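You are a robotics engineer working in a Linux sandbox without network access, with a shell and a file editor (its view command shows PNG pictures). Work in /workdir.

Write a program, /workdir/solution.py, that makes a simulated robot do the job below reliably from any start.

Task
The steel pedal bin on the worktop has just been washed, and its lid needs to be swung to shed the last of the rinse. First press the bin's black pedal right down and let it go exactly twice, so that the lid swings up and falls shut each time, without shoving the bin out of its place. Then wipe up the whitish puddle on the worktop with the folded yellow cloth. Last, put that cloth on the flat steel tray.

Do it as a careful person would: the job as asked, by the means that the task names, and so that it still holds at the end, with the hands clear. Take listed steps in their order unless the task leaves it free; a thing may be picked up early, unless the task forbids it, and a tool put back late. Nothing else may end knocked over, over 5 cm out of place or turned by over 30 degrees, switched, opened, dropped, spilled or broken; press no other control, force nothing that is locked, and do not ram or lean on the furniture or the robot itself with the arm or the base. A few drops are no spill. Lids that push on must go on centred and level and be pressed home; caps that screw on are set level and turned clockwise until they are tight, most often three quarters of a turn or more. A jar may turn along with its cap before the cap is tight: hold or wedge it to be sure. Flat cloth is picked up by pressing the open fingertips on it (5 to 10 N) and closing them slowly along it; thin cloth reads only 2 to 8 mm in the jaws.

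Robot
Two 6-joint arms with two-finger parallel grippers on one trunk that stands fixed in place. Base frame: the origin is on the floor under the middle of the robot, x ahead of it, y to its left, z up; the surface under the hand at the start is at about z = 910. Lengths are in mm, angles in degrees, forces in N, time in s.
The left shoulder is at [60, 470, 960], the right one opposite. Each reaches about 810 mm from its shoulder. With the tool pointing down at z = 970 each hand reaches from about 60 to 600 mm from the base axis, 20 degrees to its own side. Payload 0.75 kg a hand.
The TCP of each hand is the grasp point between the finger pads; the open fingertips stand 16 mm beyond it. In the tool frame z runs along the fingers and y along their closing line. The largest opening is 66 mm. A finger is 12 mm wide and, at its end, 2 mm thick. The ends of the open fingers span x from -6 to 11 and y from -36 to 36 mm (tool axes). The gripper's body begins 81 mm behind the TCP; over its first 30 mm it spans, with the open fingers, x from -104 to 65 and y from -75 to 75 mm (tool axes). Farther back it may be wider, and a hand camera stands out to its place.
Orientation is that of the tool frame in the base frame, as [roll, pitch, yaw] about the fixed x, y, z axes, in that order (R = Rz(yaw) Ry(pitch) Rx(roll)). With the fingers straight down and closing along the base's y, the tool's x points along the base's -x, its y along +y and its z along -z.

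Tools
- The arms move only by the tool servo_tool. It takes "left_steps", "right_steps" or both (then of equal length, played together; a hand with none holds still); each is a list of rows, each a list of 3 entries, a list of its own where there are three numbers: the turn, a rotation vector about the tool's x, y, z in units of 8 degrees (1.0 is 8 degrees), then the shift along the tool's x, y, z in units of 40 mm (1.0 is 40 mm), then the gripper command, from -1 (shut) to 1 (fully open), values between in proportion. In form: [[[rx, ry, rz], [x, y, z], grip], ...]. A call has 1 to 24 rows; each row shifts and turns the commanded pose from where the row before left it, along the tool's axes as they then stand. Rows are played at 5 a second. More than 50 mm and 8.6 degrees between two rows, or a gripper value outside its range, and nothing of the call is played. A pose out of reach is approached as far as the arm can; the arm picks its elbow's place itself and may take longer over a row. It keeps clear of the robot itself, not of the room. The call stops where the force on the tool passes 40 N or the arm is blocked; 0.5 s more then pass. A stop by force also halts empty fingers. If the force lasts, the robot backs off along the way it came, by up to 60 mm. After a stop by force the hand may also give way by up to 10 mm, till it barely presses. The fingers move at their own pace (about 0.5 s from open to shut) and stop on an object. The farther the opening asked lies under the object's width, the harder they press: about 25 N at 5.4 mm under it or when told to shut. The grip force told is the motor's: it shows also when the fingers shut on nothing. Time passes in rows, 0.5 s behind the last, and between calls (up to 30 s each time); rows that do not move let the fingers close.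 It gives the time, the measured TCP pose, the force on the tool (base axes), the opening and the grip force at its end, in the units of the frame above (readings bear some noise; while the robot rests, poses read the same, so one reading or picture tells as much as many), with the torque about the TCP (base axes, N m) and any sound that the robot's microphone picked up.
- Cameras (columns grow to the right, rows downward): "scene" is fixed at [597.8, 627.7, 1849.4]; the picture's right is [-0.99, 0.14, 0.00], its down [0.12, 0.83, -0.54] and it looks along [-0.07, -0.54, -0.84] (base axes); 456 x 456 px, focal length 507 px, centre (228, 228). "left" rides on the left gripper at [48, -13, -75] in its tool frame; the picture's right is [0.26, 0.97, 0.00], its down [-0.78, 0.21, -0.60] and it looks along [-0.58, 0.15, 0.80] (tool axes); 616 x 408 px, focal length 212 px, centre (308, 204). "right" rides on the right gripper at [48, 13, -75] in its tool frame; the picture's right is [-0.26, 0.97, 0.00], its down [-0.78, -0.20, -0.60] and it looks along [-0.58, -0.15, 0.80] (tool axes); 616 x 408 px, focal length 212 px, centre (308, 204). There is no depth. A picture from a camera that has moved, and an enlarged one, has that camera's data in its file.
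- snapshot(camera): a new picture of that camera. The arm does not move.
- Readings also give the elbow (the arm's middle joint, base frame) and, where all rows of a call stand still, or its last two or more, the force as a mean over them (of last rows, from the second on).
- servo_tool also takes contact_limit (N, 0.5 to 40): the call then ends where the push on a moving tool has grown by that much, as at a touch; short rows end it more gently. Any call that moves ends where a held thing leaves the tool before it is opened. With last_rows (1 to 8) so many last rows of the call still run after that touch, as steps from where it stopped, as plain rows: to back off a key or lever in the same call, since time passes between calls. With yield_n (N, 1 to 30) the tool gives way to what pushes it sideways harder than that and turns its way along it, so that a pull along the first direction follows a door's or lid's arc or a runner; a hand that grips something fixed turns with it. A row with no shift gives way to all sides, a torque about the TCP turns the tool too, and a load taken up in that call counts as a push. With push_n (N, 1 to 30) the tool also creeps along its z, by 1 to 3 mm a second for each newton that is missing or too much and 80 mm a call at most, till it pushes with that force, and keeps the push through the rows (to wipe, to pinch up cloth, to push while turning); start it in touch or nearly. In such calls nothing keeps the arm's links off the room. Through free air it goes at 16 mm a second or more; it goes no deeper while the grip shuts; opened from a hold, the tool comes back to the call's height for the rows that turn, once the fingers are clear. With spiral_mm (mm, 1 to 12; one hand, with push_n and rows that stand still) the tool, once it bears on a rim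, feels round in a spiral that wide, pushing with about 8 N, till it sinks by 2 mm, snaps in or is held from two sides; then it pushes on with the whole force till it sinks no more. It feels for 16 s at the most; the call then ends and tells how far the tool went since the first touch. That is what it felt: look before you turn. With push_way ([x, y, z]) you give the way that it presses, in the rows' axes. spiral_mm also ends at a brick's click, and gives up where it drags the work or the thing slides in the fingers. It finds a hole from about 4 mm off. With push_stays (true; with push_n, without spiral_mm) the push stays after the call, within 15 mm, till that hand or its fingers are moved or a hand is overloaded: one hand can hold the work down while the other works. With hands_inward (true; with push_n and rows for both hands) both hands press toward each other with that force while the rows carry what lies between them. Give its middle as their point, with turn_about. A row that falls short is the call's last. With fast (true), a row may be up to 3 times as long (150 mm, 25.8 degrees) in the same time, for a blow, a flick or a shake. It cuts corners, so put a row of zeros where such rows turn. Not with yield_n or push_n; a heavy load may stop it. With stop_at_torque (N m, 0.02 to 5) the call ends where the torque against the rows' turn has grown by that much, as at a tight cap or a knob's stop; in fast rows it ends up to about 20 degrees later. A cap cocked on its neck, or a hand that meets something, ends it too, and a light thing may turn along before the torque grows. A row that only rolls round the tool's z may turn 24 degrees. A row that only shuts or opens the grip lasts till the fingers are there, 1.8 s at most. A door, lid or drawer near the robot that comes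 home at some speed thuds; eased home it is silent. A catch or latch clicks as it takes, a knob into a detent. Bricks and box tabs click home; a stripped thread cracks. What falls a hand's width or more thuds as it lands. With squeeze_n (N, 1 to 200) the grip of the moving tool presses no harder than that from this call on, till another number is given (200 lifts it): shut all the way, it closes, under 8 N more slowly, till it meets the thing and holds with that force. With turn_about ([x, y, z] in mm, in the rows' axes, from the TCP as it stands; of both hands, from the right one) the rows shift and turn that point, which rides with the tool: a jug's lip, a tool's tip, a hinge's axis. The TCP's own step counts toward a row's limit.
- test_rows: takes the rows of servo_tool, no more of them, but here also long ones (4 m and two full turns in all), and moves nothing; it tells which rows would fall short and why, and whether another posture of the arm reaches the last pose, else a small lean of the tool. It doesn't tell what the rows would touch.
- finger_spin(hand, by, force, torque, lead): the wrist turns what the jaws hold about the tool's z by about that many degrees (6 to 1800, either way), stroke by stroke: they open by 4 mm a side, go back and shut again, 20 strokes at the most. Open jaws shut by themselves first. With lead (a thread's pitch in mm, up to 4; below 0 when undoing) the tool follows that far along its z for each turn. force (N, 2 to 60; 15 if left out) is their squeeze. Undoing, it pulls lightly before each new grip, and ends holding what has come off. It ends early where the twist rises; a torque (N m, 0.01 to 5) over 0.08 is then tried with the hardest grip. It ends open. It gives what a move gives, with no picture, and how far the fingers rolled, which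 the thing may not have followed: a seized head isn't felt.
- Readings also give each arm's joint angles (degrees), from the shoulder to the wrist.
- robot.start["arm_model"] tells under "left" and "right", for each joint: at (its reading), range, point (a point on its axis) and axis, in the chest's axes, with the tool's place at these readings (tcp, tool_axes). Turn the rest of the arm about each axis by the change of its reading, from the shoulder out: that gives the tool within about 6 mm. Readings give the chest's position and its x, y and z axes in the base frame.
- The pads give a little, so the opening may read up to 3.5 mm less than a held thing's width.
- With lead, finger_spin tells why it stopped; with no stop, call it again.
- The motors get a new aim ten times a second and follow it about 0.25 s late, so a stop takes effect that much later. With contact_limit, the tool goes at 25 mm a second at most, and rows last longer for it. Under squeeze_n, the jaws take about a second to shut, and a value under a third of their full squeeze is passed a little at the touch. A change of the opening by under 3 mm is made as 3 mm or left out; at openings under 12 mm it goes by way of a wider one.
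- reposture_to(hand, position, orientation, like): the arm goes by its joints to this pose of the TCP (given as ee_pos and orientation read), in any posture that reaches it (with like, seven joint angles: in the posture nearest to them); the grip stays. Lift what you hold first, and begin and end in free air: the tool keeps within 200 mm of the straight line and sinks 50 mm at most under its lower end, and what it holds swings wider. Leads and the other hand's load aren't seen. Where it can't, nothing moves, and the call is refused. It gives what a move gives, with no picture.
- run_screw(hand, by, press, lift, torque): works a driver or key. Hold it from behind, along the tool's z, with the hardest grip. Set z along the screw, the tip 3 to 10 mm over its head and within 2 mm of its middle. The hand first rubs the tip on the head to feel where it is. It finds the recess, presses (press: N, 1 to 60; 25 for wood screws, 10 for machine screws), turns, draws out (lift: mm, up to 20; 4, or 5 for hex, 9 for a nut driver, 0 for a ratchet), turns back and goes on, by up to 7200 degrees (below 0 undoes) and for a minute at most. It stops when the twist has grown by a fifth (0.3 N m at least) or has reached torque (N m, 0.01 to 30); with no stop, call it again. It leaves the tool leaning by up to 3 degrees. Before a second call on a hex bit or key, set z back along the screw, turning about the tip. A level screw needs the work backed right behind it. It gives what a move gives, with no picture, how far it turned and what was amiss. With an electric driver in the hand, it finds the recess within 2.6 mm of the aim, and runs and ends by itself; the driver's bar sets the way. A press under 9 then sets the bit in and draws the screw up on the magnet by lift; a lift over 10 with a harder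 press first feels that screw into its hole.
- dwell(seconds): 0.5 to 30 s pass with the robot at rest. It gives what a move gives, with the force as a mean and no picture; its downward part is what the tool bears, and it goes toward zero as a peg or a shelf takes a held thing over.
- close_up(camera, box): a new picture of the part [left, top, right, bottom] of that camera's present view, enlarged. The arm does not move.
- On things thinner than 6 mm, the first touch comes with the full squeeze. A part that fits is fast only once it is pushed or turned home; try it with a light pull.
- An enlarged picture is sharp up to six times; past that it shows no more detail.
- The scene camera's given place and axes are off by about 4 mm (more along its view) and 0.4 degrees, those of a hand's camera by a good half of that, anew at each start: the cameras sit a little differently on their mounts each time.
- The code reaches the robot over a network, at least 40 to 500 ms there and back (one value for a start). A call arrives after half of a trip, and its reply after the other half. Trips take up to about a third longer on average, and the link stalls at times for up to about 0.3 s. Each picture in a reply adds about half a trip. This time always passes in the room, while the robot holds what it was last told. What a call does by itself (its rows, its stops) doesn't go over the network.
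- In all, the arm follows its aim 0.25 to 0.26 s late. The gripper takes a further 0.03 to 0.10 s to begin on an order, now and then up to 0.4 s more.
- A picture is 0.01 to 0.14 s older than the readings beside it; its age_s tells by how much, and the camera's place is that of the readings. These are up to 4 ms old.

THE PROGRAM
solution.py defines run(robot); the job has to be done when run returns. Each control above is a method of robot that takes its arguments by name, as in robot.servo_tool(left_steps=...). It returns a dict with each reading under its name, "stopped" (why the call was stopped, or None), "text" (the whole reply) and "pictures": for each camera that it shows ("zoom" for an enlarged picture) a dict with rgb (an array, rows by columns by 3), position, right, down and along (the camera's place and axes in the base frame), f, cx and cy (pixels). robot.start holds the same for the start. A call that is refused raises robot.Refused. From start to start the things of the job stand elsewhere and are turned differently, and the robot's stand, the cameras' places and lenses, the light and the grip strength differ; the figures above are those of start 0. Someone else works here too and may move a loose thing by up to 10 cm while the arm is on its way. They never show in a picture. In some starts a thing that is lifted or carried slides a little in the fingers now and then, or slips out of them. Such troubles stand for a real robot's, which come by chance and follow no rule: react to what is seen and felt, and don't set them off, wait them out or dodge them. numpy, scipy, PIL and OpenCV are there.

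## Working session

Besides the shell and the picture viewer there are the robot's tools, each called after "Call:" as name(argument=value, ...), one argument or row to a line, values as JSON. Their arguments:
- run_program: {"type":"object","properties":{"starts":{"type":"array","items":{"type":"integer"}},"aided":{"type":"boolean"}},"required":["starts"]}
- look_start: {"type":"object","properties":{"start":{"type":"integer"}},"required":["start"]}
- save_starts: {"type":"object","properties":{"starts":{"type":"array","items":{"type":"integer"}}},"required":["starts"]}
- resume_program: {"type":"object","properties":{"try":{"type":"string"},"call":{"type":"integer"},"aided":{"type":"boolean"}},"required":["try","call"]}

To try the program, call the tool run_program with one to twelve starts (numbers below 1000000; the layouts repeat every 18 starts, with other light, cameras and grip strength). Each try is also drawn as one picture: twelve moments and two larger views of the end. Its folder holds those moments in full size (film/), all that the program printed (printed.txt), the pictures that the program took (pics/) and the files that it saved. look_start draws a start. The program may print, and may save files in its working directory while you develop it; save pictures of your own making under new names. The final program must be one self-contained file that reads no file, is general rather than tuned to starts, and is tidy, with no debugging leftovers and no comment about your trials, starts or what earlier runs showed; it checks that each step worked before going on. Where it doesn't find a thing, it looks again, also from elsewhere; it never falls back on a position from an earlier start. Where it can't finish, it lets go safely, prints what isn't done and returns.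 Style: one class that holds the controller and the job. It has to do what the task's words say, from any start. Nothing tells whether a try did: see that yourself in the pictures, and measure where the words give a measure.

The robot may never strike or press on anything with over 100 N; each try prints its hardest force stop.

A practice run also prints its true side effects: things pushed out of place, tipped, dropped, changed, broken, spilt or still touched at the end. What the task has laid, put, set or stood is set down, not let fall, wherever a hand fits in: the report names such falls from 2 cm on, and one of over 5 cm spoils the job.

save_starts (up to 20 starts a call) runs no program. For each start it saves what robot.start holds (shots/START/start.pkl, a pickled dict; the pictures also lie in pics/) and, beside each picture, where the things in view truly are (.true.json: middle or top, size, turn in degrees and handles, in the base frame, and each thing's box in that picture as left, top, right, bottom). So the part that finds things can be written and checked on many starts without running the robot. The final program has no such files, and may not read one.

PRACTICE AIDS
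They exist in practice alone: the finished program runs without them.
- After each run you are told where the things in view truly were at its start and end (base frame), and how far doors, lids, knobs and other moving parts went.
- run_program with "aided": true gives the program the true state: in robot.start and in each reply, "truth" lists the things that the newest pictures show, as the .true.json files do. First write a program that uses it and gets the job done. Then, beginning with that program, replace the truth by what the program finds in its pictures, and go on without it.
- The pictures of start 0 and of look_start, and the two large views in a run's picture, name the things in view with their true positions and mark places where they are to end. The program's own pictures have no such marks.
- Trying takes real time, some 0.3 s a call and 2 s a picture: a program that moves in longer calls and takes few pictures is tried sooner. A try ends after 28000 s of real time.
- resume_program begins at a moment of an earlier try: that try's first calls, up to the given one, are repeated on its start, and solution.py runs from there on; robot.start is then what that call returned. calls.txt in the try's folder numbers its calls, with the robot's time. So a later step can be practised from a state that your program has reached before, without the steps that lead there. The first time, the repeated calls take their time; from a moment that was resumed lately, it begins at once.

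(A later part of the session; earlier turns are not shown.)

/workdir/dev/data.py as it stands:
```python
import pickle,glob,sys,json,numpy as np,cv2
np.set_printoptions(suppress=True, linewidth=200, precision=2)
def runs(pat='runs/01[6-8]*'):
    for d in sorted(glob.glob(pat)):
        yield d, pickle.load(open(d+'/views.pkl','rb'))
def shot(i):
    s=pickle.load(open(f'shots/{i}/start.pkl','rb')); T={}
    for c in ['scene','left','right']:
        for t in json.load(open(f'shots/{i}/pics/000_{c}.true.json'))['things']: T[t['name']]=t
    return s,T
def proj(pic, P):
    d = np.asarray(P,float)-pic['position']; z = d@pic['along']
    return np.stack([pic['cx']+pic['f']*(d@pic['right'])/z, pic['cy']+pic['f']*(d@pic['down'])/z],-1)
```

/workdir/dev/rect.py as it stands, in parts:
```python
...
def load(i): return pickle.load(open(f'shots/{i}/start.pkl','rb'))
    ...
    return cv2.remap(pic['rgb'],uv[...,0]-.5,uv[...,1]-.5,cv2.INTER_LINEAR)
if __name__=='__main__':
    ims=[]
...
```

View /workdir/t.png

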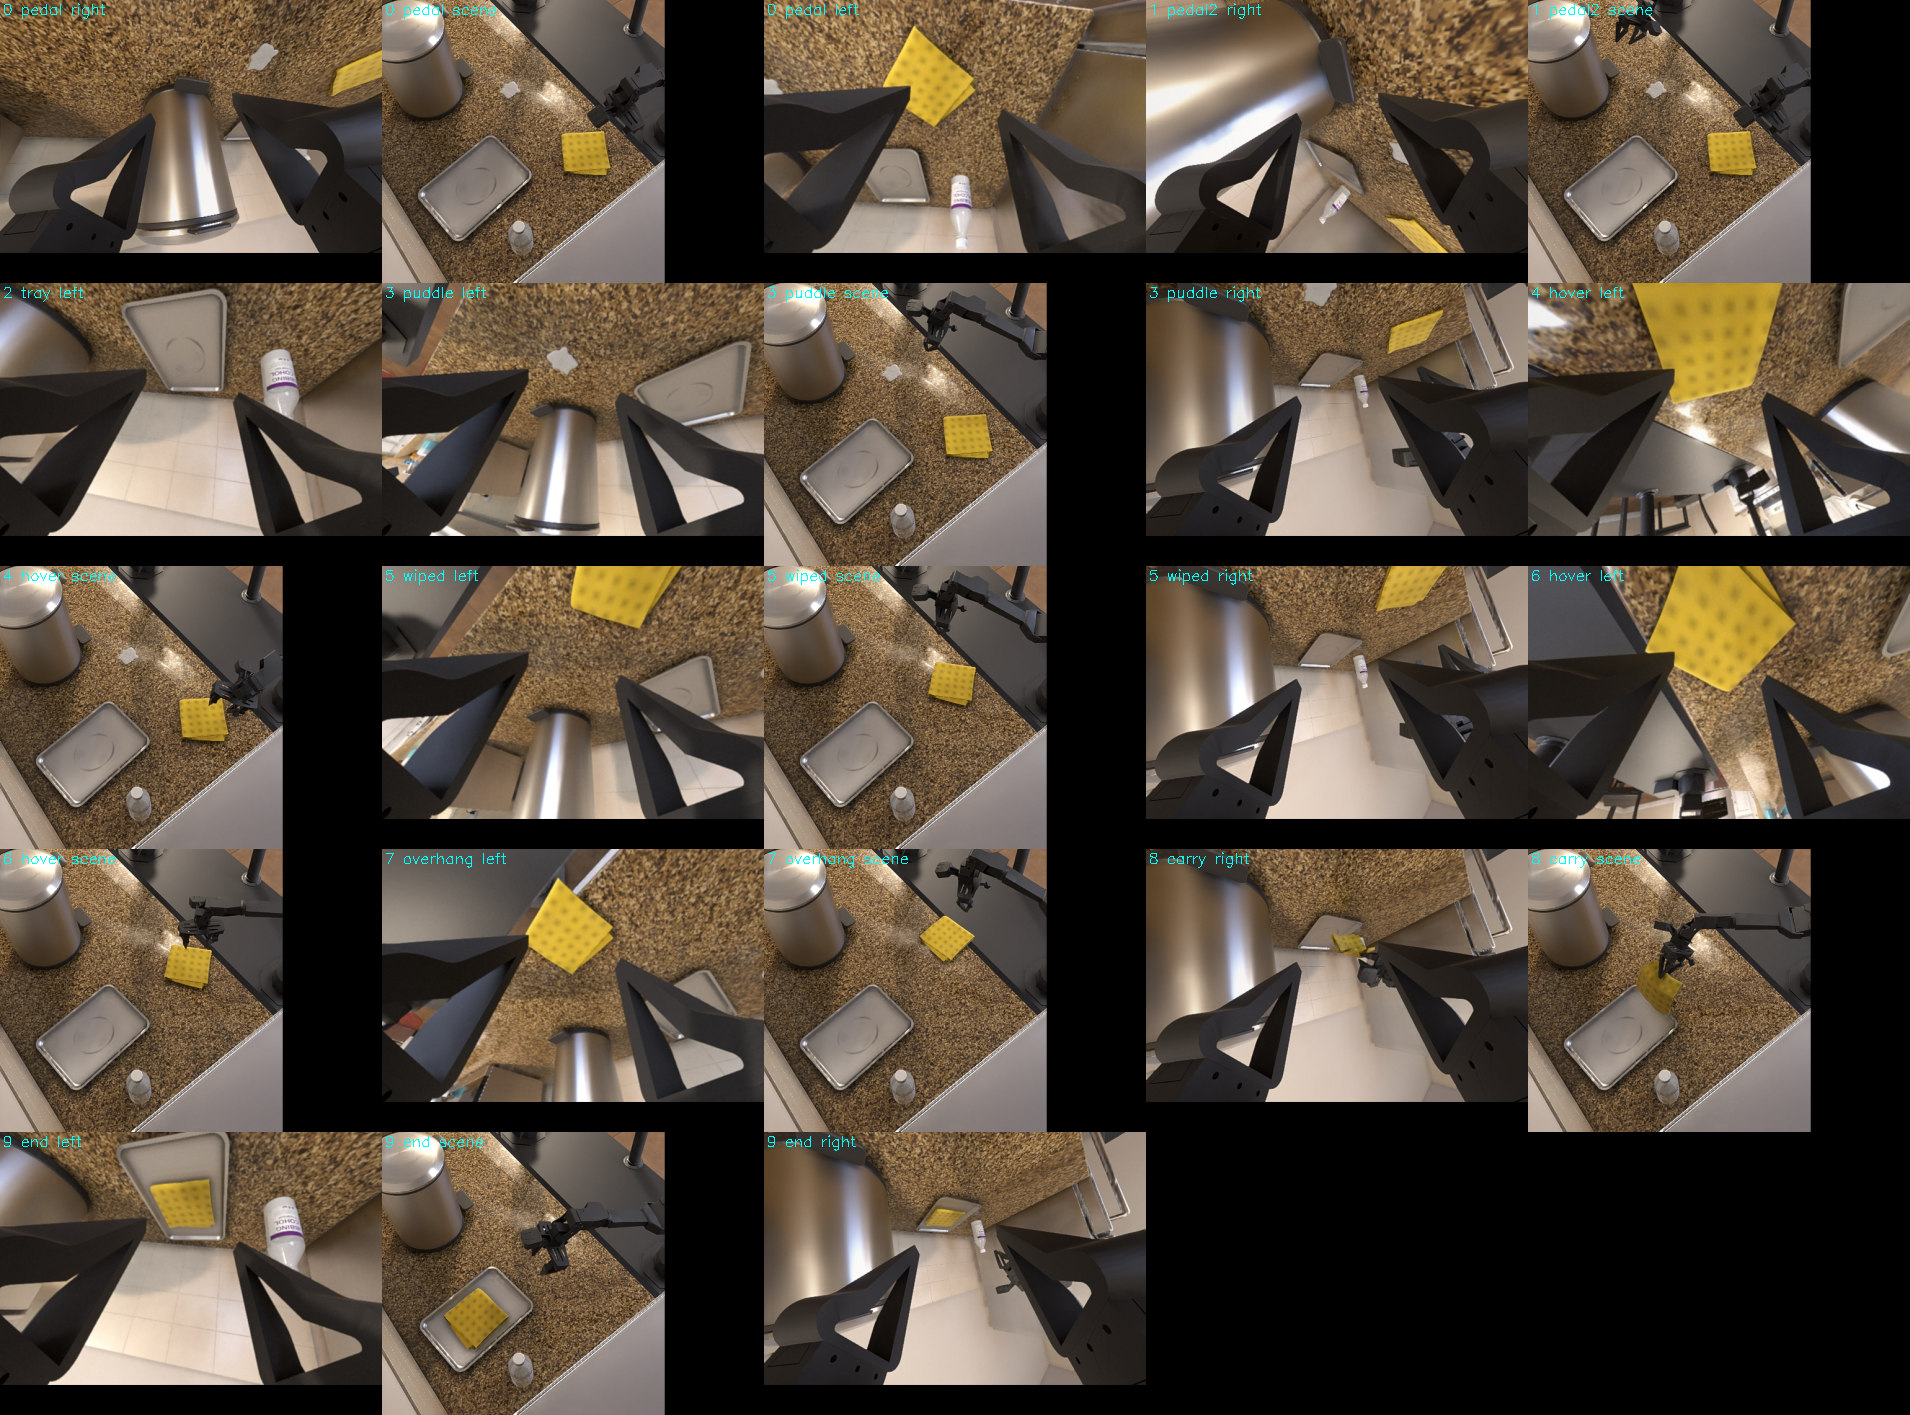

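```bash
cd /workdir && cat > dev/p1.py <<'EOF'
import sys; sys.path.insert(0,'dev')
from data import *
from scipy.spatial.transform import Rotation as Rot
from scipy.optimize import minimize
CELL=2.5
GX,GY=np.meshgrid(np.arange(100,1100,CELL),np.arange(-550,750,CELL),indexing='ij')
FINGER=np.array([[-8,31,18],[13,31,18],[13,39,18],[26,62,-40],[24,110,-55],[-150,300,-55],[-150,29,-55],[-20,29,-55]],float)
def ramp(v,a,b): return np.clip((v-a)/(b-a),0,1).astype(np.float32)
def blur(v,s): return cv2.GaussianBlur(v,(0,0),s)
def plan(v,img,z):
    d=np.stack([GX,GY,np.full_like(GX,z)],-1)-v['position']; depth=np.maximum(d@v['along'],1)
    u=v['cx']+v['f']*(d@v['right'])/depth-.5; w=v['cy']+v['f']*(d@v['down'])/depth-.5
    return cv2.remap(img,u.astype(np.float32),w.astype(np.float32),cv2.INTER_LINEAR)
def prep(v):
    rgb=v['rgb'].astype(np.float32); seen=np.ones(rgb.shape[:2],np.float32)
    if v['camera']!='scene':
        tip,R=v['tool']
        for sg in (1,-1):
            P=tip+(FINGER*[1,sg,1]-[0,0,16])@R.T
            cv2.fillPoly(seen,[proj(v,P).round().astype(np.int32)],0)
    L=np.log(blur(rgb,1.)+8); lum=L.mean(2); warm=L[...,0]-L[...,2]
    raw=np.log(rgb.mean(2)+8); band=np.abs(blur(raw,.6)-blur(raw,2.))
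    grain=cv2.medianBlur(np.clip(band*1000,0,255).astype(np.uint8),9).astype(np.float32)/1000
    m=(plan(v,seen,910)>.99)&(GX>320)&(GX<850)&(abs(GY-50)<450)
    g=plan(v,grain,910); m&=g>np.percentile(g[m],50)
    v.update(seen=seen,lum=lum-np.median(plan(v,lum,910)[m]),warm=warm-np.median(plan(v,warm,910)[m]),grain=grain/np.median(g[m]),g0=np.median(g[m]))
    return v
if __name__=='__main__':
    d=sys.argv[1]; L=pickle.load(open(d+'/views.pkl','rb')); rows=[]
    for tag,V,T in L:
        for v in V:
            if tag+':'+v['camera'] not in sys.argv[2:]: continue
            prep(v); print(tag,v['camera'],v['g0'])
            g=lambda a: np.repeat(np.clip(a*255,0,255).astype(np.uint8)[...,None],3,2)
            r=np.hstack([(v['rgb']*(.5+.5*v['seen'][...,None])).astype(np.uint8),g(v['lum']/2+.5),g(v['warm']/2+.5),g(v['grain']/1.5)])
            rows.append(cv2.resize(r,(1900,int(r.shape[0]*1900/r.shape[1])),interpolation=cv2.INTER_AREA))
    cv2.imwrite('t.png',np.vstack(rows)[...,::-1])
EOF
python dev/p1.py runs/018_start41 pedal:right pedal:scene pedal2:right puddle:left tray:left
python - <<'EOF'
import sys; sys.path.insert(0,'/workdir/dev')
from data import *
for i in range(18):
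    s,T=shot(i); c=T.get('folded cleaning cloth',{}); t=T.get('steel serving tray',{}); p=T.get('pedal',{})
    print(i,c.get('centre'),c.get('size'),c.get('yaw'),t.get('centre'),t.get('size'),t.get('yaw'),p.get('centre'),p.get('axis'))
EOF
```

```text
pedal right 0.101660155
pedal scene 0.110539064
pedal2 right 0.07129638
tray left 0.066
puddle left 0.06637989
0 [476.0, 197.0, 920.0] [161.0, 168.0, 20.0] -95.0 [747.0, 191.0, 919.0] [220.0, 320.0, 18.0] -169.0 [550.0, -150.0, 949.0] [0.0, -1.0, 0.0]
1 [403.0, 472.0, 920.0] [161.0, 168.0, 20.0] 57.0 [725.0, 248.0, 919.0] [220.0, 320.0, 18.0] 175.0 [550.0, -150.0, 949.0] [0.0, -1.0, 0.0]
2 [476.0, 196.0, 920.0] [161.0, 168.0, 20.0] -168.0 [760.0, 236.0, 919.0] [220.0, 320.0, 18.0] 90.0 [550.0, -200.0, 949.0] [0.0, -1.0, 0.0]
3 [349.0, 312.0, 920.0] [161.0, 168.0, 20.0] -45.0 [694.0, 225.0, 919.0] [220.0, 320.0, 18.0] 77.0 [550.0, -150.0, 949.0] [0.0, -1.0, 0.0]
4 [455.0, 241.0, 920.0] [161.0, 168.0, 20.0] -2.0 [756.0, 249.0, 919.0] [220.0, 320.0, 18.0] -77.0 [550.0, -150.0, 949.0] [0.0, -1.0, 0.0]
5 [403.0, 357.0, 920.0] [161.0, 168.0, 20.0] 145.0 [769.0, 223.0, 919.0] [220.0, 320.0, 18.0] -84.0 [550.0, -200.0, 949.0] [0.0, -1.0, 0.0]
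6 [391.0, 216.0, 920.0] [161.0, 168.0, 20.0] 24.0 [726.0, 161.0, 919.0] [220.0, 320.0, 18.0] -24.0 [600.0, -300.0, 949.0] [0.0, -1.0, 0.0]
7 [394.0, 301.0, 920.0] [161.0, 168.0, 20.0] -86.0 [711.0, 205.0, 919.0] [220.0, 320.0, 18.0] -5.0 [550.0, -150.0, 949.0] [0.0, -1.0, 0.0]
8 [404.0, 372.0, 920.0] [161.0, 168.0, 20.0] 171.0 [773.0, 237.0, 919.0] [220.0, 320.0, 18.0] 61.0 [550.0, -150.0, 949.0] [0.0, -1.0, 0.0]
9 [399.0, 177.0, 920.0] [161.0, 168.0, 20.0] 157.0 [777.0, 233.0, 919.0] [220.0, 320.0, 18.0] -155.0 [550.0, -200.0, 949.0] [0.0, -1.0, 0.0]
10 [354.0, 327.0, 920.0] [161.0, 168.0, 20.0] 56.0 [766.0, 241.0, 919.0] [220.0, 320.0, 18.0] -5.0 [550.0, -150.0, 949.0] [0.0, -1.0, 0.0]
11 [473.0, 288.0, 920.0] [161.0, 168.0, 20.0] 123.0 [836.0, 288.0, 919.0] [220.0, 320.0, 18.0] 88.0 [550.0, -150.0, 949.0] [0.0, -1.0, 0.0]
12 [372.0, 419.0, 920.0] [161.0, 168.0, 20.0] -109.0 [775.0, 397.0, 919.0] [220.0, 320.0, 18.0] 95.0 [550.0, -150.0, 949.0] [0.0, -1.0, 0.0]
13 [376.0, 260.0, 920.0] [161.0, 168.0, 20.0] -41.0 [777.0, 293.0, 919.0] [220.0, 320.0, 18.0] 21.0 [550.0, -100.0, 949.0] [0.0, -1.0, 0.0]
14 [346.0, 251.0, 920.0] [161.0, 168.0, 20.0] 97.0 [707.0, 206.0, 919.0] [220.0, 320.0, 18.0] 122.0 [550.0, -250.0, 949.0] [0.0, -1.0, 0.0]
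15 [329.0, 342.0, 920.0] [161.0, 168.0, 20.0] -105.0 [649.0, 326.0, 919.0] [220.0, 320.0, 18.0] 170.0 [550.0, -150.0, 949.0] [0.0, -1.0, 0.0]
16 [461.0, 230.0, 920.0] [161.0, 168.0, 20.0] 152.0 [792.0, 289.0, 919.0] [220.0, 320.0, 18.0] -162.0 [550.0, -150.0, 949.0] [0.0, -1.0, 0.0]
17 [407.0, 271.0, 920.0] [161.0, 168.0, 20.0] -107.0 [736.0, 291.0, 919.0] [220.0, 320.0, 18.0] -92.0 [550.0, -200.0, 949.0] [0.0, -1.0, 0.0]
```

View /workdir/t.png

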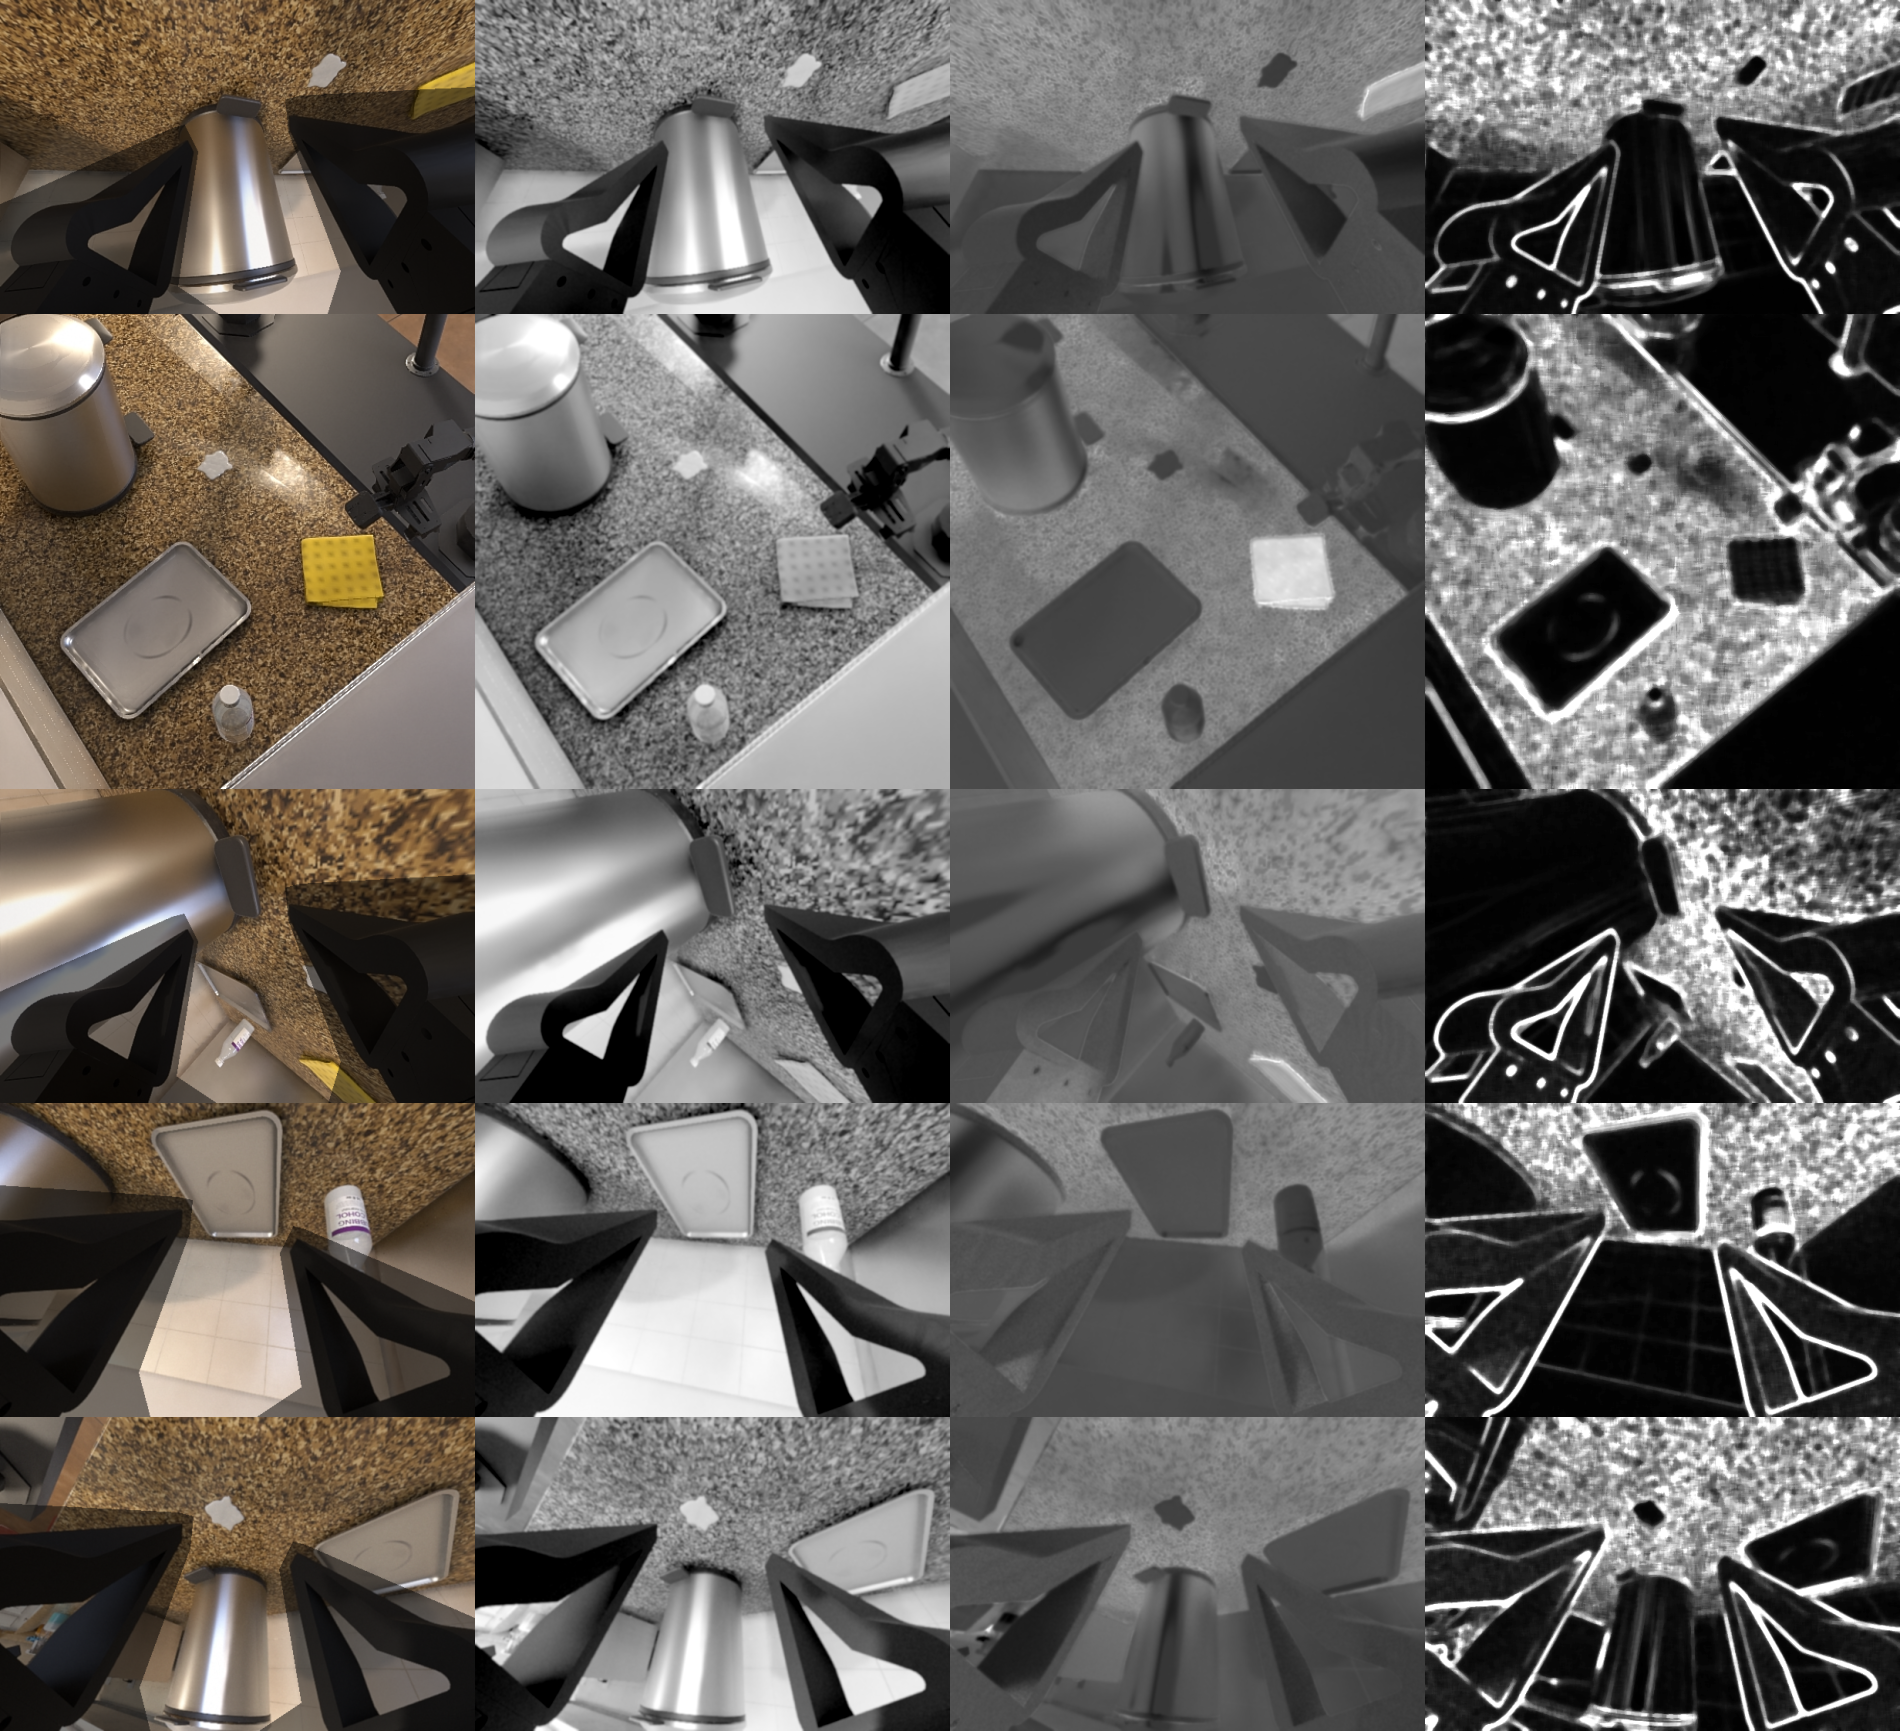

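```bash
cd /workdir && cat > dev/p2.py <<'EOF'
from p1 import *
import time
def wrap(a, p=360): return (a+p/2) % p-p/2
def classes(v):
    prep(v); s=v['seen']
    v['yellow']=s*ramp(v['warm'],.25,.5)*ramp(v['lum'],-.5,-.2)
    cool=ramp(-v['warm'],.12,.32)
    v['pale']=s*cool*ramp(v['lum'],-.2,.05)
    v['dark']=s*cool*ramp(-v['lum'],0,.25)
    v['granite']=s*(1-cool)*(1-v['yellow'])*ramp(v['grain'],.3,.6)
    return v
def shape(dx,dy,yaw,size,band):
    c,s=np.cos(np.radians(yaw)),np.sin(np.radians(yaw))
    out=np.maximum(abs(c*dx+s*dy)-size[0]/2,abs(c*dy-s*dx)-size[1]/2)
    inside=ramp(-out,-CELL,CELL); ring=ramp(-out,-band-CELL,-band+CELL)-inside
    return (inside-ring)/inside.sum()
def fit(E,size,yaws,band=20):
    r=int((np.hypot(*size)/2+band*1.5)/CELL/2)+1; k=np.arange(-r,r+1)*2*CELL; small=blur(E,1)[::2,::2]; best=(-9,)
    for yaw in yaws:
        S=cv2.filter2D(small,-1,shape(k[:,None],k[None,:],yaw,size,band),borderType=cv2.BORDER_CONSTANT)
        i,j=np.unravel_index(S.argmax(),S.shape); best=max(best,(S[i,j],2*i,2*j,yaw))
    _,i,j,yaw=best; w=np.s_[max(i-2*r,0):i+2*r,max(j-2*r,0):j+2*r]
    x0=np.array([GX[i,j],GY[i,j],yaw])
    res=minimize(lambda p:-(E[w]*shape(GX[w]-p[0],GY[w]-p[1],p[2],size,band)).sum(),x0,method='Nelder-Mead',options=dict(initial_simplex=x0+np.vstack([np.zeros(3),4*np.eye(3)]),xatol=.3,fatol=1e-3))
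    return res.x,-res.fun
def cloth(v): return fit(plan(v,v['yellow']-v['granite']*.5-v['pale']*.5,922),(162,166),range(0,90,10))
def tray(v): return fit(plan(v,v['pale']-v['granite'],926),(220,320),range(0,180,10))
def pedal(v): return fit(plan(v,v['dark']-v['granite'],951),(54,92),[0])
if __name__=='__main__':
  for d,L in runs():
    print(d)
    for tag,V,T in L:
        for v in V:
            classes(v); o=f'  {tag:8s}{v["camera"]:6s}'; any_=False
            for nm,f,key,per,tags in (('C',cloth,'folded cleaning cloth',90,('pedal','puddle','hover','wiped','overhang')),('T',tray,'steel serving tray',180,('tray','pedal','carry')),('P',pedal,'pedal',180,('pedal','pedal2'))):
                if tag not in tags or (nm=='P' and v['camera']=='left'): continue
                p,sc=f(v); t=T[key]
                if sc>.55: any_=True; o+=f' {nm} {p[0]-t["centre"][0]:4.0f}{p[1]-t["centre"][1]:5.0f}{wrap(p[2]-t.get("yaw",0),per):4.0f} s{sc:.2f} |'
            if any_: print(o)
EOF
cd /workdir && time python dev/p2.py
```

```text
runs/016_start26
  pedal   right  T  218 -178 -60 s0.80 | P  -15  -10   9 s1.33 |
  pedal   scene  C    4   -2   0 s1.12 | T   10  -10   0 s1.12 | P  283  599  -9 s1.00 |
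  pedal   left   C    2   -8   1 s0.96 | T    1    2   1 s0.86 |
  pedal2  right  P    9   -4  13 s1.40 |
  pedal2  scene  P  283  599  -9 s1.00 |
  tray    left   T    2   -5   2 s1.04 |
  puddle  scene  C    4   -3  -0 s1.12 |
  hover   left   C   -1   -6   0 s0.98 |
  hover   scene  C    4   -2   0 s1.11 |
  wiped   left   C   -6  -10   1 s0.90 |
  wiped   scene  C    6   -0   2 s1.08 |
  hover   left   C   -5   -2   2 s0.97 |
  hover   scene  C    6   -0   2 s1.08 |
  overhangleft   C   -6   -4  -4 s0.73 |
  overhangscene  C    8   -3   0 s1.01 |
  carry   right  T  -29  -14  10 s0.89 |
  carry   scene  T   11   -8   0 s1.13 |
runs/017_start24
  pedal   right  T  368 -353 -76 s0.64 | P   -5   13  -3 s1.28 |
  pedal   scene  C    4   -9  -2 s1.00 | T  214  483 -66 s0.68 | P    6   -1   2 s1.33 |
  pedal   left   T   18   66 -89 s0.56 |
  pedal2  right  P   -6    4  -3 s1.42 |
  pedal2  scene  P    7   -1   0 s1.28 |
  tray    left   T    4   12   0 s0.98 |
  puddle  scene  C    5  -10  -1 s1.08 |
  hover   left   C    3    2   1 s0.92 |
  hover   scene  C    5  -10  -2 s1.07 |
  wiped   scene  C    5   -9  -2 s1.07 |
  hover   left   C    6    0  -2 s0.96 |
  hover   scene  C    5   -9  -2 s1.06 |
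  overhangleft   C    7    6   1 s0.60 |
  overhangscene  C    5   -7  -1 s1.06 |
  carry   right  T    7    9  -4 s0.98 |
  carry   scene  T   16   -3  -0 s1.00 |
  carry   left   T  264 -683  60 s0.88 |
runs/018_start19
  pedal   right  T  281 -180  11 s0.79 | P   -4   -3   3 s1.22 |
  pedal   scene  T  200    8 -74 s0.69 | P    8   12  -0 s1.38 |
  pedal   left   C   -1   15  -3 s1.07 | T   -1   24  -2 s0.86 |
  pedal2  right  P    0    1   5 s1.48 |
  pedal2  scene  P    7   11  -0 s1.39 |
  tray    left   T    0   21  -0 s1.08 |
  hover   left   C  -12    8  -4 s0.90 |
  wiped   left   C   11   12   1 s0.86 |
  wiped   scene  C    5    8  -6 s0.63 |
  wiped   right  C   -2  -26   2 s0.59 |
  hover   left   C    7    8  -2 s0.94 |
  hover   scene  C    5    9  -6 s0.63 |
  overhangleft   C   15   13   1 s1.07 |
  overhangscene  C    8    9  -3 s0.77 |
  hover   left   C   11    8  -1 s0.91 |
  hover   scene  C    8    9  -3 s0.81 |
  overhangleft   C   14   13   1 s1.07 |
  carry   right  T   -9   -4   3 s0.87 |
  carry   scene  T   52  -42  90 s0.84 |
runs/018_start25
  pedal   right  T  312 -138  17 s0.75 | P    4   -2   7 s1.10 |
  pedal   scene  T   11   -7  -1 s1.10 | P   11   -4  -2 s1.52 |
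  pedal   left   C    6   17  -3 s0.78 | T   14   28   0 s0.71 |
  pedal2  right  P    3   10   2 s1.32 |
  pedal2  scene  P   11   -4  -2 s1.56 |
  tray    left   T   12   19   4 s1.04 |
  puddle  scene  C    9   -4  -0 s1.15 |
  puddle  right  C    3  -24  -1 s0.96 |
  hover   left   C    3   10   0 s0.89 |
  wiped   left   C   14    5   0 s0.92 |
  wiped   scene  C   12   -4   1 s1.03 |
  wiped   right  C    6  -18   2 s0.72 |
  hover   left   C   11    7  -2 s0.91 |
  overhangleft   C   16    6   1 s1.03 |
  overhangscene  C   11   -3   1 s0.71 |
  carry   right  T    5    1   1 s0.79 |
  carry   scene  T  236 -637 -68 s0.84 |
runs/018_start41
  pedal   right  T  240 -301 -89 s0.75 | P   14   -4  -1 s1.33 |
  pedal   scene  C    8  -11  -1 s1.12 | T    7  -13   0 s1.12 | P  210  651 -27 s1.15 |
  pedal   left   C    1   -3  -2 s0.95 | T   33   -9  -3 s0.81 |
  pedal2  right  P    9   16  -1 s1.37 |
  pedal2  scene  P  209  652 -28 s1.16 |
  tray    left   T   25    4  -2 s1.00 |
  puddle  scene  C    7  -11  -0 s1.13 |
  puddle  right  C   17  -12  -1 s0.82 |
  hover   left   C    5   -0  -2 s0.94 |
  hover   scene  C    8  -10  -2 s1.08 |
  wiped   left   C    7    1  -6 s0.62 |
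  wiped   scene  C    8  -10  -2 s1.07 |
  wiped   right  C   19    3  -1 s0.83 |
  hover   left   C    3   -3  -3 s0.98 |
  hover   scene  C    8  -10  -1 s1.07 |
  overhangleft   C    2   -5  -1 s1.05 |
  overhangscene  C   11  -10  -2 s1.06 |
  carry   right  T   17   -8  -2 s0.90 |
  carry   scene  T   13  -12   2 s1.10 |
runs/018_start42
  pedal   right  T  365 -339 -71 s0.69 | P   -5   16  -4 s1.28 |
  pedal   scene  C   -6    2  -2 s1.01 | T   -5   -3   0 s1.11 | P   -3   -1  -9 s1.50 |
  pedal2  right  P  -10    3  -3 s1.42 |
  pedal2  scene  P   -3   -0  -9 s1.48 |
  tray    left   T    5   11   1 s0.98 |
  puddle  scene  C   -7    4  -1 s1.13 |
  puddle  right  C   -8   34  -1 s1.07 |
  hover   left   C   -2    2   2 s0.92 |
  hover   scene  C   -7    3   1 s1.05 |
  wiped   scene  C   -6    6  -1 s1.13 |
  wiped   right  C   -8   36  -1 s1.03 |
  hover   left   C    3   -1  -1 s0.96 |
  hover   scene  C   -4    6  -1 s0.89 |
  overhangleft   C    5   -2   1 s1.07 |
  overhangscene  C   -5    5   1 s1.09 |
  carry   right  T   -5   15  -0 s0.96 |
  carry   scene  T    2   -4   2 s1.02 |
runs/018_start47
  pedal   right  T  191 -203  41 s0.78 | P   22    6  -6 s0.99 |
  pedal   scene  C    1   -2  -1 s1.13 | T   -5   -7  -1 s1.03 | P -239  475  -1 s1.42 |
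  pedal   left   T  -23   10   1 s0.99 |
  pedal2  right  P    4   27   2 s1.27 |
  pedal2  scene  P -239  477  -1 s1.42 |
  tray    left   T  -11   -6   2 s1.05 |
  puddle  scene  C    1   -2  -1 s1.13 |
  puddle  right  C    7    6   3 s0.91 |
  hover   left   C   -5    3   1 s0.86 |
  hover   scene  C    3   -0  -3 s0.99 |
  wiped   left   C  -15    3  -1 s0.78 |
  wiped   scene  C    2    2  -2 s1.10 |
  wiped   right  C   19    8   1 s0.81 |
  hover   left   C   -9    6   6 s0.84 |
  hover   scene  C    3    2  -2 s1.07 |
  overhangleft   C  -12    8  -0 s0.98 |
  overhangscene  C    3    2  -2 s1.05 |
  carry   right  T   40   52   3 s0.93 |
  carry   scene  T   18   -8   1 s0.94 |
runs/018_start49
  pedal   right  T  250 -127 -69 s0.83 | P -121  125   3 s0.90 |
  pedal   scene  C   10   24  -1 s1.10 | T   10   39  -2 s0.92 | P   66  167  18 s1.09 |
  pedal   left   C    9    2  -1 s0.66 | T   49   27   1 s0.96 |
  pedal2  right  P   -8   -1   0 s1.46 |
  pedal2  scene  P   11   19   2 s1.37 |
  tray    left   T    2    4   1 s0.98 |
  puddle  scene  C    5   30   1 s0.75 |
  puddle  right  C   -8   13  -2 s1.04 |
  hover   left   C    5   -0   0 s0.94 |
  hover   scene  C    7   29   2 s0.74 |
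  wiped   left   C    3   -7   1 s1.05 |
  wiped   scene  C    9   24   0 s0.57 |
  wiped   right  C   -6   13   1 s0.74 |
  hover   left   C    4   -3   2 s0.97 |
  hover   scene  C    9   24   0 s0.57 |
  overhangleft   C    5   -9   2 s1.05 |
  carry   right  T  173 -309  78 s0.75 |
  carry   scene  T  220  -26 -17 s0.83 |
real	0m18.922s
user	0m19.201s
sys	0m0.674s
```

```bash
cd /workdir && cat > dev/p3.py <<'EOF'
from p2 import *
def texture(v):
    m=plan(v,v['granite'],910); t=plan(v,np.log(v['rgb'].astype(np.float32).mean(2)+8),910)
    return np.clip(blur(t,.8)-blur(t,3),-.3,.3)*m,m
def register(v,ref,reach=(24,5)):
    B,mb=texture(ref); v=dict(v); p0=v['position'].copy(); A0=np.stack([v['right'],v['down'],v['along']]); n=14; info=[]
    for r in reach:
        A,ma=texture(v); ok=cv2.blur(ma*mb,(2*n,2*n))>.6; P,Q=[],[]
        for i,j in np.argwhere(ok[::12,::12])*12:
            if min(i,j)<n+r or i+n+r>A.shape[0] or j+n+r>A.shape[1] or np.hypot(GX[i,j]-p0[0],GY[i,j]-p0[1])>1.4*(p0[2]-910)+100: continue
            S=cv2.matchTemplate(B[i-n-r:i+n+r+1,j-n-r:j+n+r+1],A[i-n:i+n+1,j-n:j+n+1],cv2.TM_CCOEFF_NORMED)
            a,b=np.unravel_index(S.argmax(),S.shape)
            if S[a,b]>.3:
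                P.append([GX[i,j],GY[i,j],910]); Q.append([GX[i,j]+(a-r)*CELL,GY[i,j]+(b-r)*CELL,910])
        if len(P)<12: return None,info+[len(P)]
        K=np.array([[v['f'],0,v['cx']],[0,v['f'],v['cy']],[0,0,1]]); M=np.stack([v['right'],v['down'],v['along']])
        ok,rv,tv,inl=cv2.solvePnPRansac(np.array(Q),proj(v,P),K,None,cv2.Rodrigues(M)[0],(-M@v['position'])[:,None],True,200,3.)
        if not ok or len(inl)<12: return None,info+[len(P),0]
        M=cv2.Rodrigues(rv)[0]; v.update(right=M[0],down=M[1],along=M[2],position=-M.T@tv[:,0]); info+=[len(P),len(inl)]
    off=p0-v['position']; v['position']=v['position']+[off[0],off[1],0]
    return v,(info,off.round(),Rot.from_matrix(M.T@A0).as_rotvec(degrees=True).round(1))
if __name__=='__main__':
  for d,L in runs():
    print(d); ref=classes([v for tag,V,T in L for v in V if tag=='puddle' and v['camera']=='scene'][0])
    for tag,V,T in L:
        for v in V:
            if v['camera']=='scene' or tag in('carry','end') or (v['camera']=='right' and tag not in ('pedal','pedal2')): continue
            classes(v); o=f'  {tag:8s}{v["camera"]:6s}'; t0=time.time()
            w,info=register(v,ref); o+=str(info)
            if w is not None:
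              for nm,f,key,per,tags in (('C',cloth,'folded cleaning cloth',90,('pedal','puddle','hover','wiped','overhang')),('T',tray,'steel serving tray',180,('tray',)),('P',pedal,'pedal',180,('pedal','pedal2'))):
                if tag not in tags or (nm=='P' and v['camera']=='left'): continue
                p,sc=f(w); t=T[key]
                if sc>.55: o+=f' {nm} {p[0]-t["centre"][0]:4.0f}{p[1]-t["centre"][1]:5.0f}{wrap(p[2]-t.get("yaw",0),per):4.0f} s{sc:.2f} |'
            print(o.replace('array',''))
EOF
cd /workdir && time python dev/p3.py
```

```text
runs/016_start26
  pedal   right [43, 0]
  pedal   left  ([113, 20, 116, 20], ([-2.,  6., -6.]), ([1.6, 0.1, 0.4])) C    4    2   2 s0.97 |
  pedal2  right [12, 0]
  tray    left  [103, 0]
  puddle  left  ([109, 15, 111, 17], ([-4.,  1., -6.]), ([ 0.6, -0.6, -0.1]))
  hover   left  [30, 0]
  wiped   left  ([133, 23, 135, 24], ([-4., -4., -4.]), ([ 0.1, -0.8, -0.2])) C    1  -10   1 s0.92 |
  hover   left  [29, 0]
  overhangleft  ([157, 15, 158, 15], ([-9.,  1., -6.]), ([ 0.7, -0.3, -0.2])) C   -3   -2  -4 s0.75 |
  grasp   left  [0]
  over    left  [0]
runs/017_start24
  pedal   right [105, 0]
  pedal   left  ([112, 16, 113, 17], ([-14.,   2.,  -1.]), ([-0.3,  1.2, -0.3]))
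  pedal2  right [35, 12, 36, 0]
  tray    left  [113, 0]
  puddle  left  [79, 0]
  hover   left  [14, 0]
  wiped   left  ([110, 12, 104, 12], ([-14.,   2.,  -0.]), ([ 0.5,  1. , -0.8]))
  hover   left  [37, 0]
  overhangleft  ([110, 19, 107, 20], ([-15.,  -2.,  -1.]), ([ 0. ,  1.4, -1.1])) C   -6    5   0 s0.59 |
  grasp   left  [0]
  over    left  [0]
runs/018_start19
  pedal   right [134, 0]
  pedal   left  ([66, 14, 70, 13], ([-13., -25.,  -9.]), ([-3.2,  1.1, -0.4])) C   -6   -3  -3 s1.08 |
  pedal2  right [37, 12, 32, 0]
  tray    left  [35, 0]
  puddle  left  [134, 0]
  hover   left  [41, 0]
  wiped   left  ([135, 21, 141, 23], ([-12., -16.,  -6.]), ([-1.8,  2.3, -1.1])) C   -2   -0  -1 s0.87 |
  hover   left  [71, 0]
  overhangleft  ([150, 23, 150, 23], ([ -8., -17.,  -2.]), ([-2.2,  2.4, -0.5])) C    0   -0   0 s1.08 |
  hover   left  [42, 0]
  overhangleft  ([129, 18, 129, 18], ([ -9., -20.,  -1.]), ([-2.5,  2.2, -0.8])) C    1   -2  -0 s1.07 |
runs/018_start25
  pedal   right [79, 0]
  pedal   left  ([115, 21, 115, 21], ([-6.,  5., -5.]), ([-2.6,  1.2, -0.8])) C    0   -1  -2 s0.81 |
  pedal2  right [20, 0]
  tray    left  [108, 0]
  puddle  left  ([94, 12, 91, 12], ([-10.,   1.,  -8.]), ([-1.1,  2.7, -1.3]))
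  hover   left  [44, 0]
  wiped   left  ([107, 14, 104, 16], ([-9., -4., -6.]), ([-1.8,  2.6, -1.9])) C    1   -8  -1 s0.92 |
  hover   left  [29, 0]
  overhangleft  [90, 0]
runs/018_start41
  pedal   right [87, 0]
  pedal   left  ([102, 20, 97, 19], ([-4., 21.,  7.]), ([0.6, 0. , 2.6])) C    1    7   0 s0.93 |
  pedal2  right [35, 0]
  tray    left  [69, 0]
  puddle  left  ([125, 12, 120, 13], ([-6., 16.,  7.]), ([-0.4,  0.7,  2. ]))
  hover   left  [44, 0]
  wiped   left  ([134, 25, 135, 22], ([-8., 18.,  5.]), ([0.2, 0.8, 2.1])) C   -3    5  -2 s0.61 |
  hover   left  [51, 0]
  overhangleft  ([153, 16, 150, 17], ([-12.,  17.,   0.]), ([0.7, 1.4, 1.9])) C   -4    3  -0 s1.03 |
runs/018_start42
  pedal   right [132, 0]
  pedal   left  ([66, 15, 71, 13], ([ 4., -5., -4.]), ([-0.6,  1.3, -0.5]))
  pedal2  right [33, 0]
  tray    left  [104, 0]
  puddle  left  [134, 0]
  hover   left  [13, 0]
  wiped   left  ([146, 22, 148, 19], ([ 3.,  1., -2.]), ([ 0.7,  0.9, -0.5]))
  hover   left  [36, 0]
  overhangleft  ([157, 23, 168, 22], ([ 7., -4.,  5.]), ([-0.1,  0.4, -0.6])) C    1   -2   1 s1.03 |
runs/018_start47
  pedal   right [78, 0]
  pedal   left  ([166, 22, 162, 22], ([-1., -3., -1.]), ([ 1.4, -1.7, -2. ]))
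  pedal2  right [29, 0]
  tray    left  [84, 0]
  puddle  left  [120, 0]
  hover   left  [61, 0]
  wiped   left  ([119, 23, 133, 25], ([1., 1., 1.]), ([-0.1, -2.5, -1.8])) C   -0    1  -3 s0.79 |
  hover   left  [65, 0]
  overhangleft  ([139, 18, 140, 21], ([-4.,  1.,  2.]), ([-0.8, -2.1, -2. ])) C   -3    0  -2 s1.01 |
runs/018_start49
  pedal   right [138, 0]
  pedal   left  ([110, 19, 120, 30], ([-16., -39., -13.]), ([-0.4,  2.4, -1.8])) C  -11   -6  -5 s0.68 |
  pedal2  right [24, 0]
  tray    left  [37, 0]
  puddle  left  ([72, 16, 82, 19], ([-22., -28., -16.]), ([ 1.5,  3. , -1.7]))
  hover   left  [27, 0]
  wiped   left  ([80, 22, 83, 21], ([-14., -35.,  -8.]), ([ 0.3,  1.7, -1.8])) C   -6   -6  -1 s1.07 |
  hover   left  [44, 0]
  overhangleft  ([121, 24, 125, 23], ([-19., -35.,  -5.]), ([ 0.6,  1.9, -2.3])) C   -9   -9  -0 s1.05 |
real	0m12.624s
user	0m12.968s
sys	0m0.423s
```

```bash
cd /workdir && cat > dev/e5.py <<'EOF'
from p3 import *
L=pickle.load(open('runs/018_start42/views.pkl','rb'))
get=lambda t,c:classes([v for tag,V,T in L for v in V if tag==t and v['camera']==c][0])
ref=get('puddle','scene'); B,mb=texture(ref); ims=[np.repeat(np.clip(B*400+128,0,255).astype(np.uint8)[...,None],3,2)]
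for v in (get('overhang','left'),get('pedal','right'),get('hover','left')):
    A,ma=texture(v); n=14;r=24; ok=cv2.blur(ma*mb,(2*n,2*n))>.6
    im=np.repeat(np.clip(A*400+128,0,255).astype(np.uint8)[...,None],3,2).copy()
    for i,j in np.argwhere(ok[::12,::12])*12:
        if min(i,j)<n+r or i+n+r>A.shape[0] or j+n+r>A.shape[1]: continue
        S=cv2.matchTemplate(B[i-n-r:i+n+r+1,j-n-r:j+n+r+1],A[i-n:i+n+1,j-n:j+n+1],cv2.TM_CCOEFF_NORMED)
        a,b=np.unravel_index(S.argmax(),S.shape)
        if S[a,b]>.3: cv2.line(im,(int(j),int(i)),(int(j+b-r),int(i+a-r)),(0,255,0) if S[a,b]>.5 else (0,0,255)); cv2.circle(im,(int(j),int(i)),1,(255,0,0))
    ims.append(im)
cv2.imwrite('t.png',cv2.resize(np.vstack([np.hstack(ims[:2]),np.hstack(ims[2:])]),None,fx=1.6,fy=1.6))
print({k:v for k,v in ref.items() if np.size(v)<10})
EOF
python dev/e5.py
```

```text
{'position': array([ 529.8,  565.5, 1921.4]), 'right': array([-0.99, -0.11,  0.  ]), 'down': array([-0.09,  0.82, -0.57]), 'along': array([ 0.06, -0.57, -0.82]), 'f': 535.7, 'cx': 260.7, 'cy': 184.5, 'age_s': 0.031, 'camera': 'scene', 'tool': None, 'width': None, 'g0': np.float32(0.0996875)}
```

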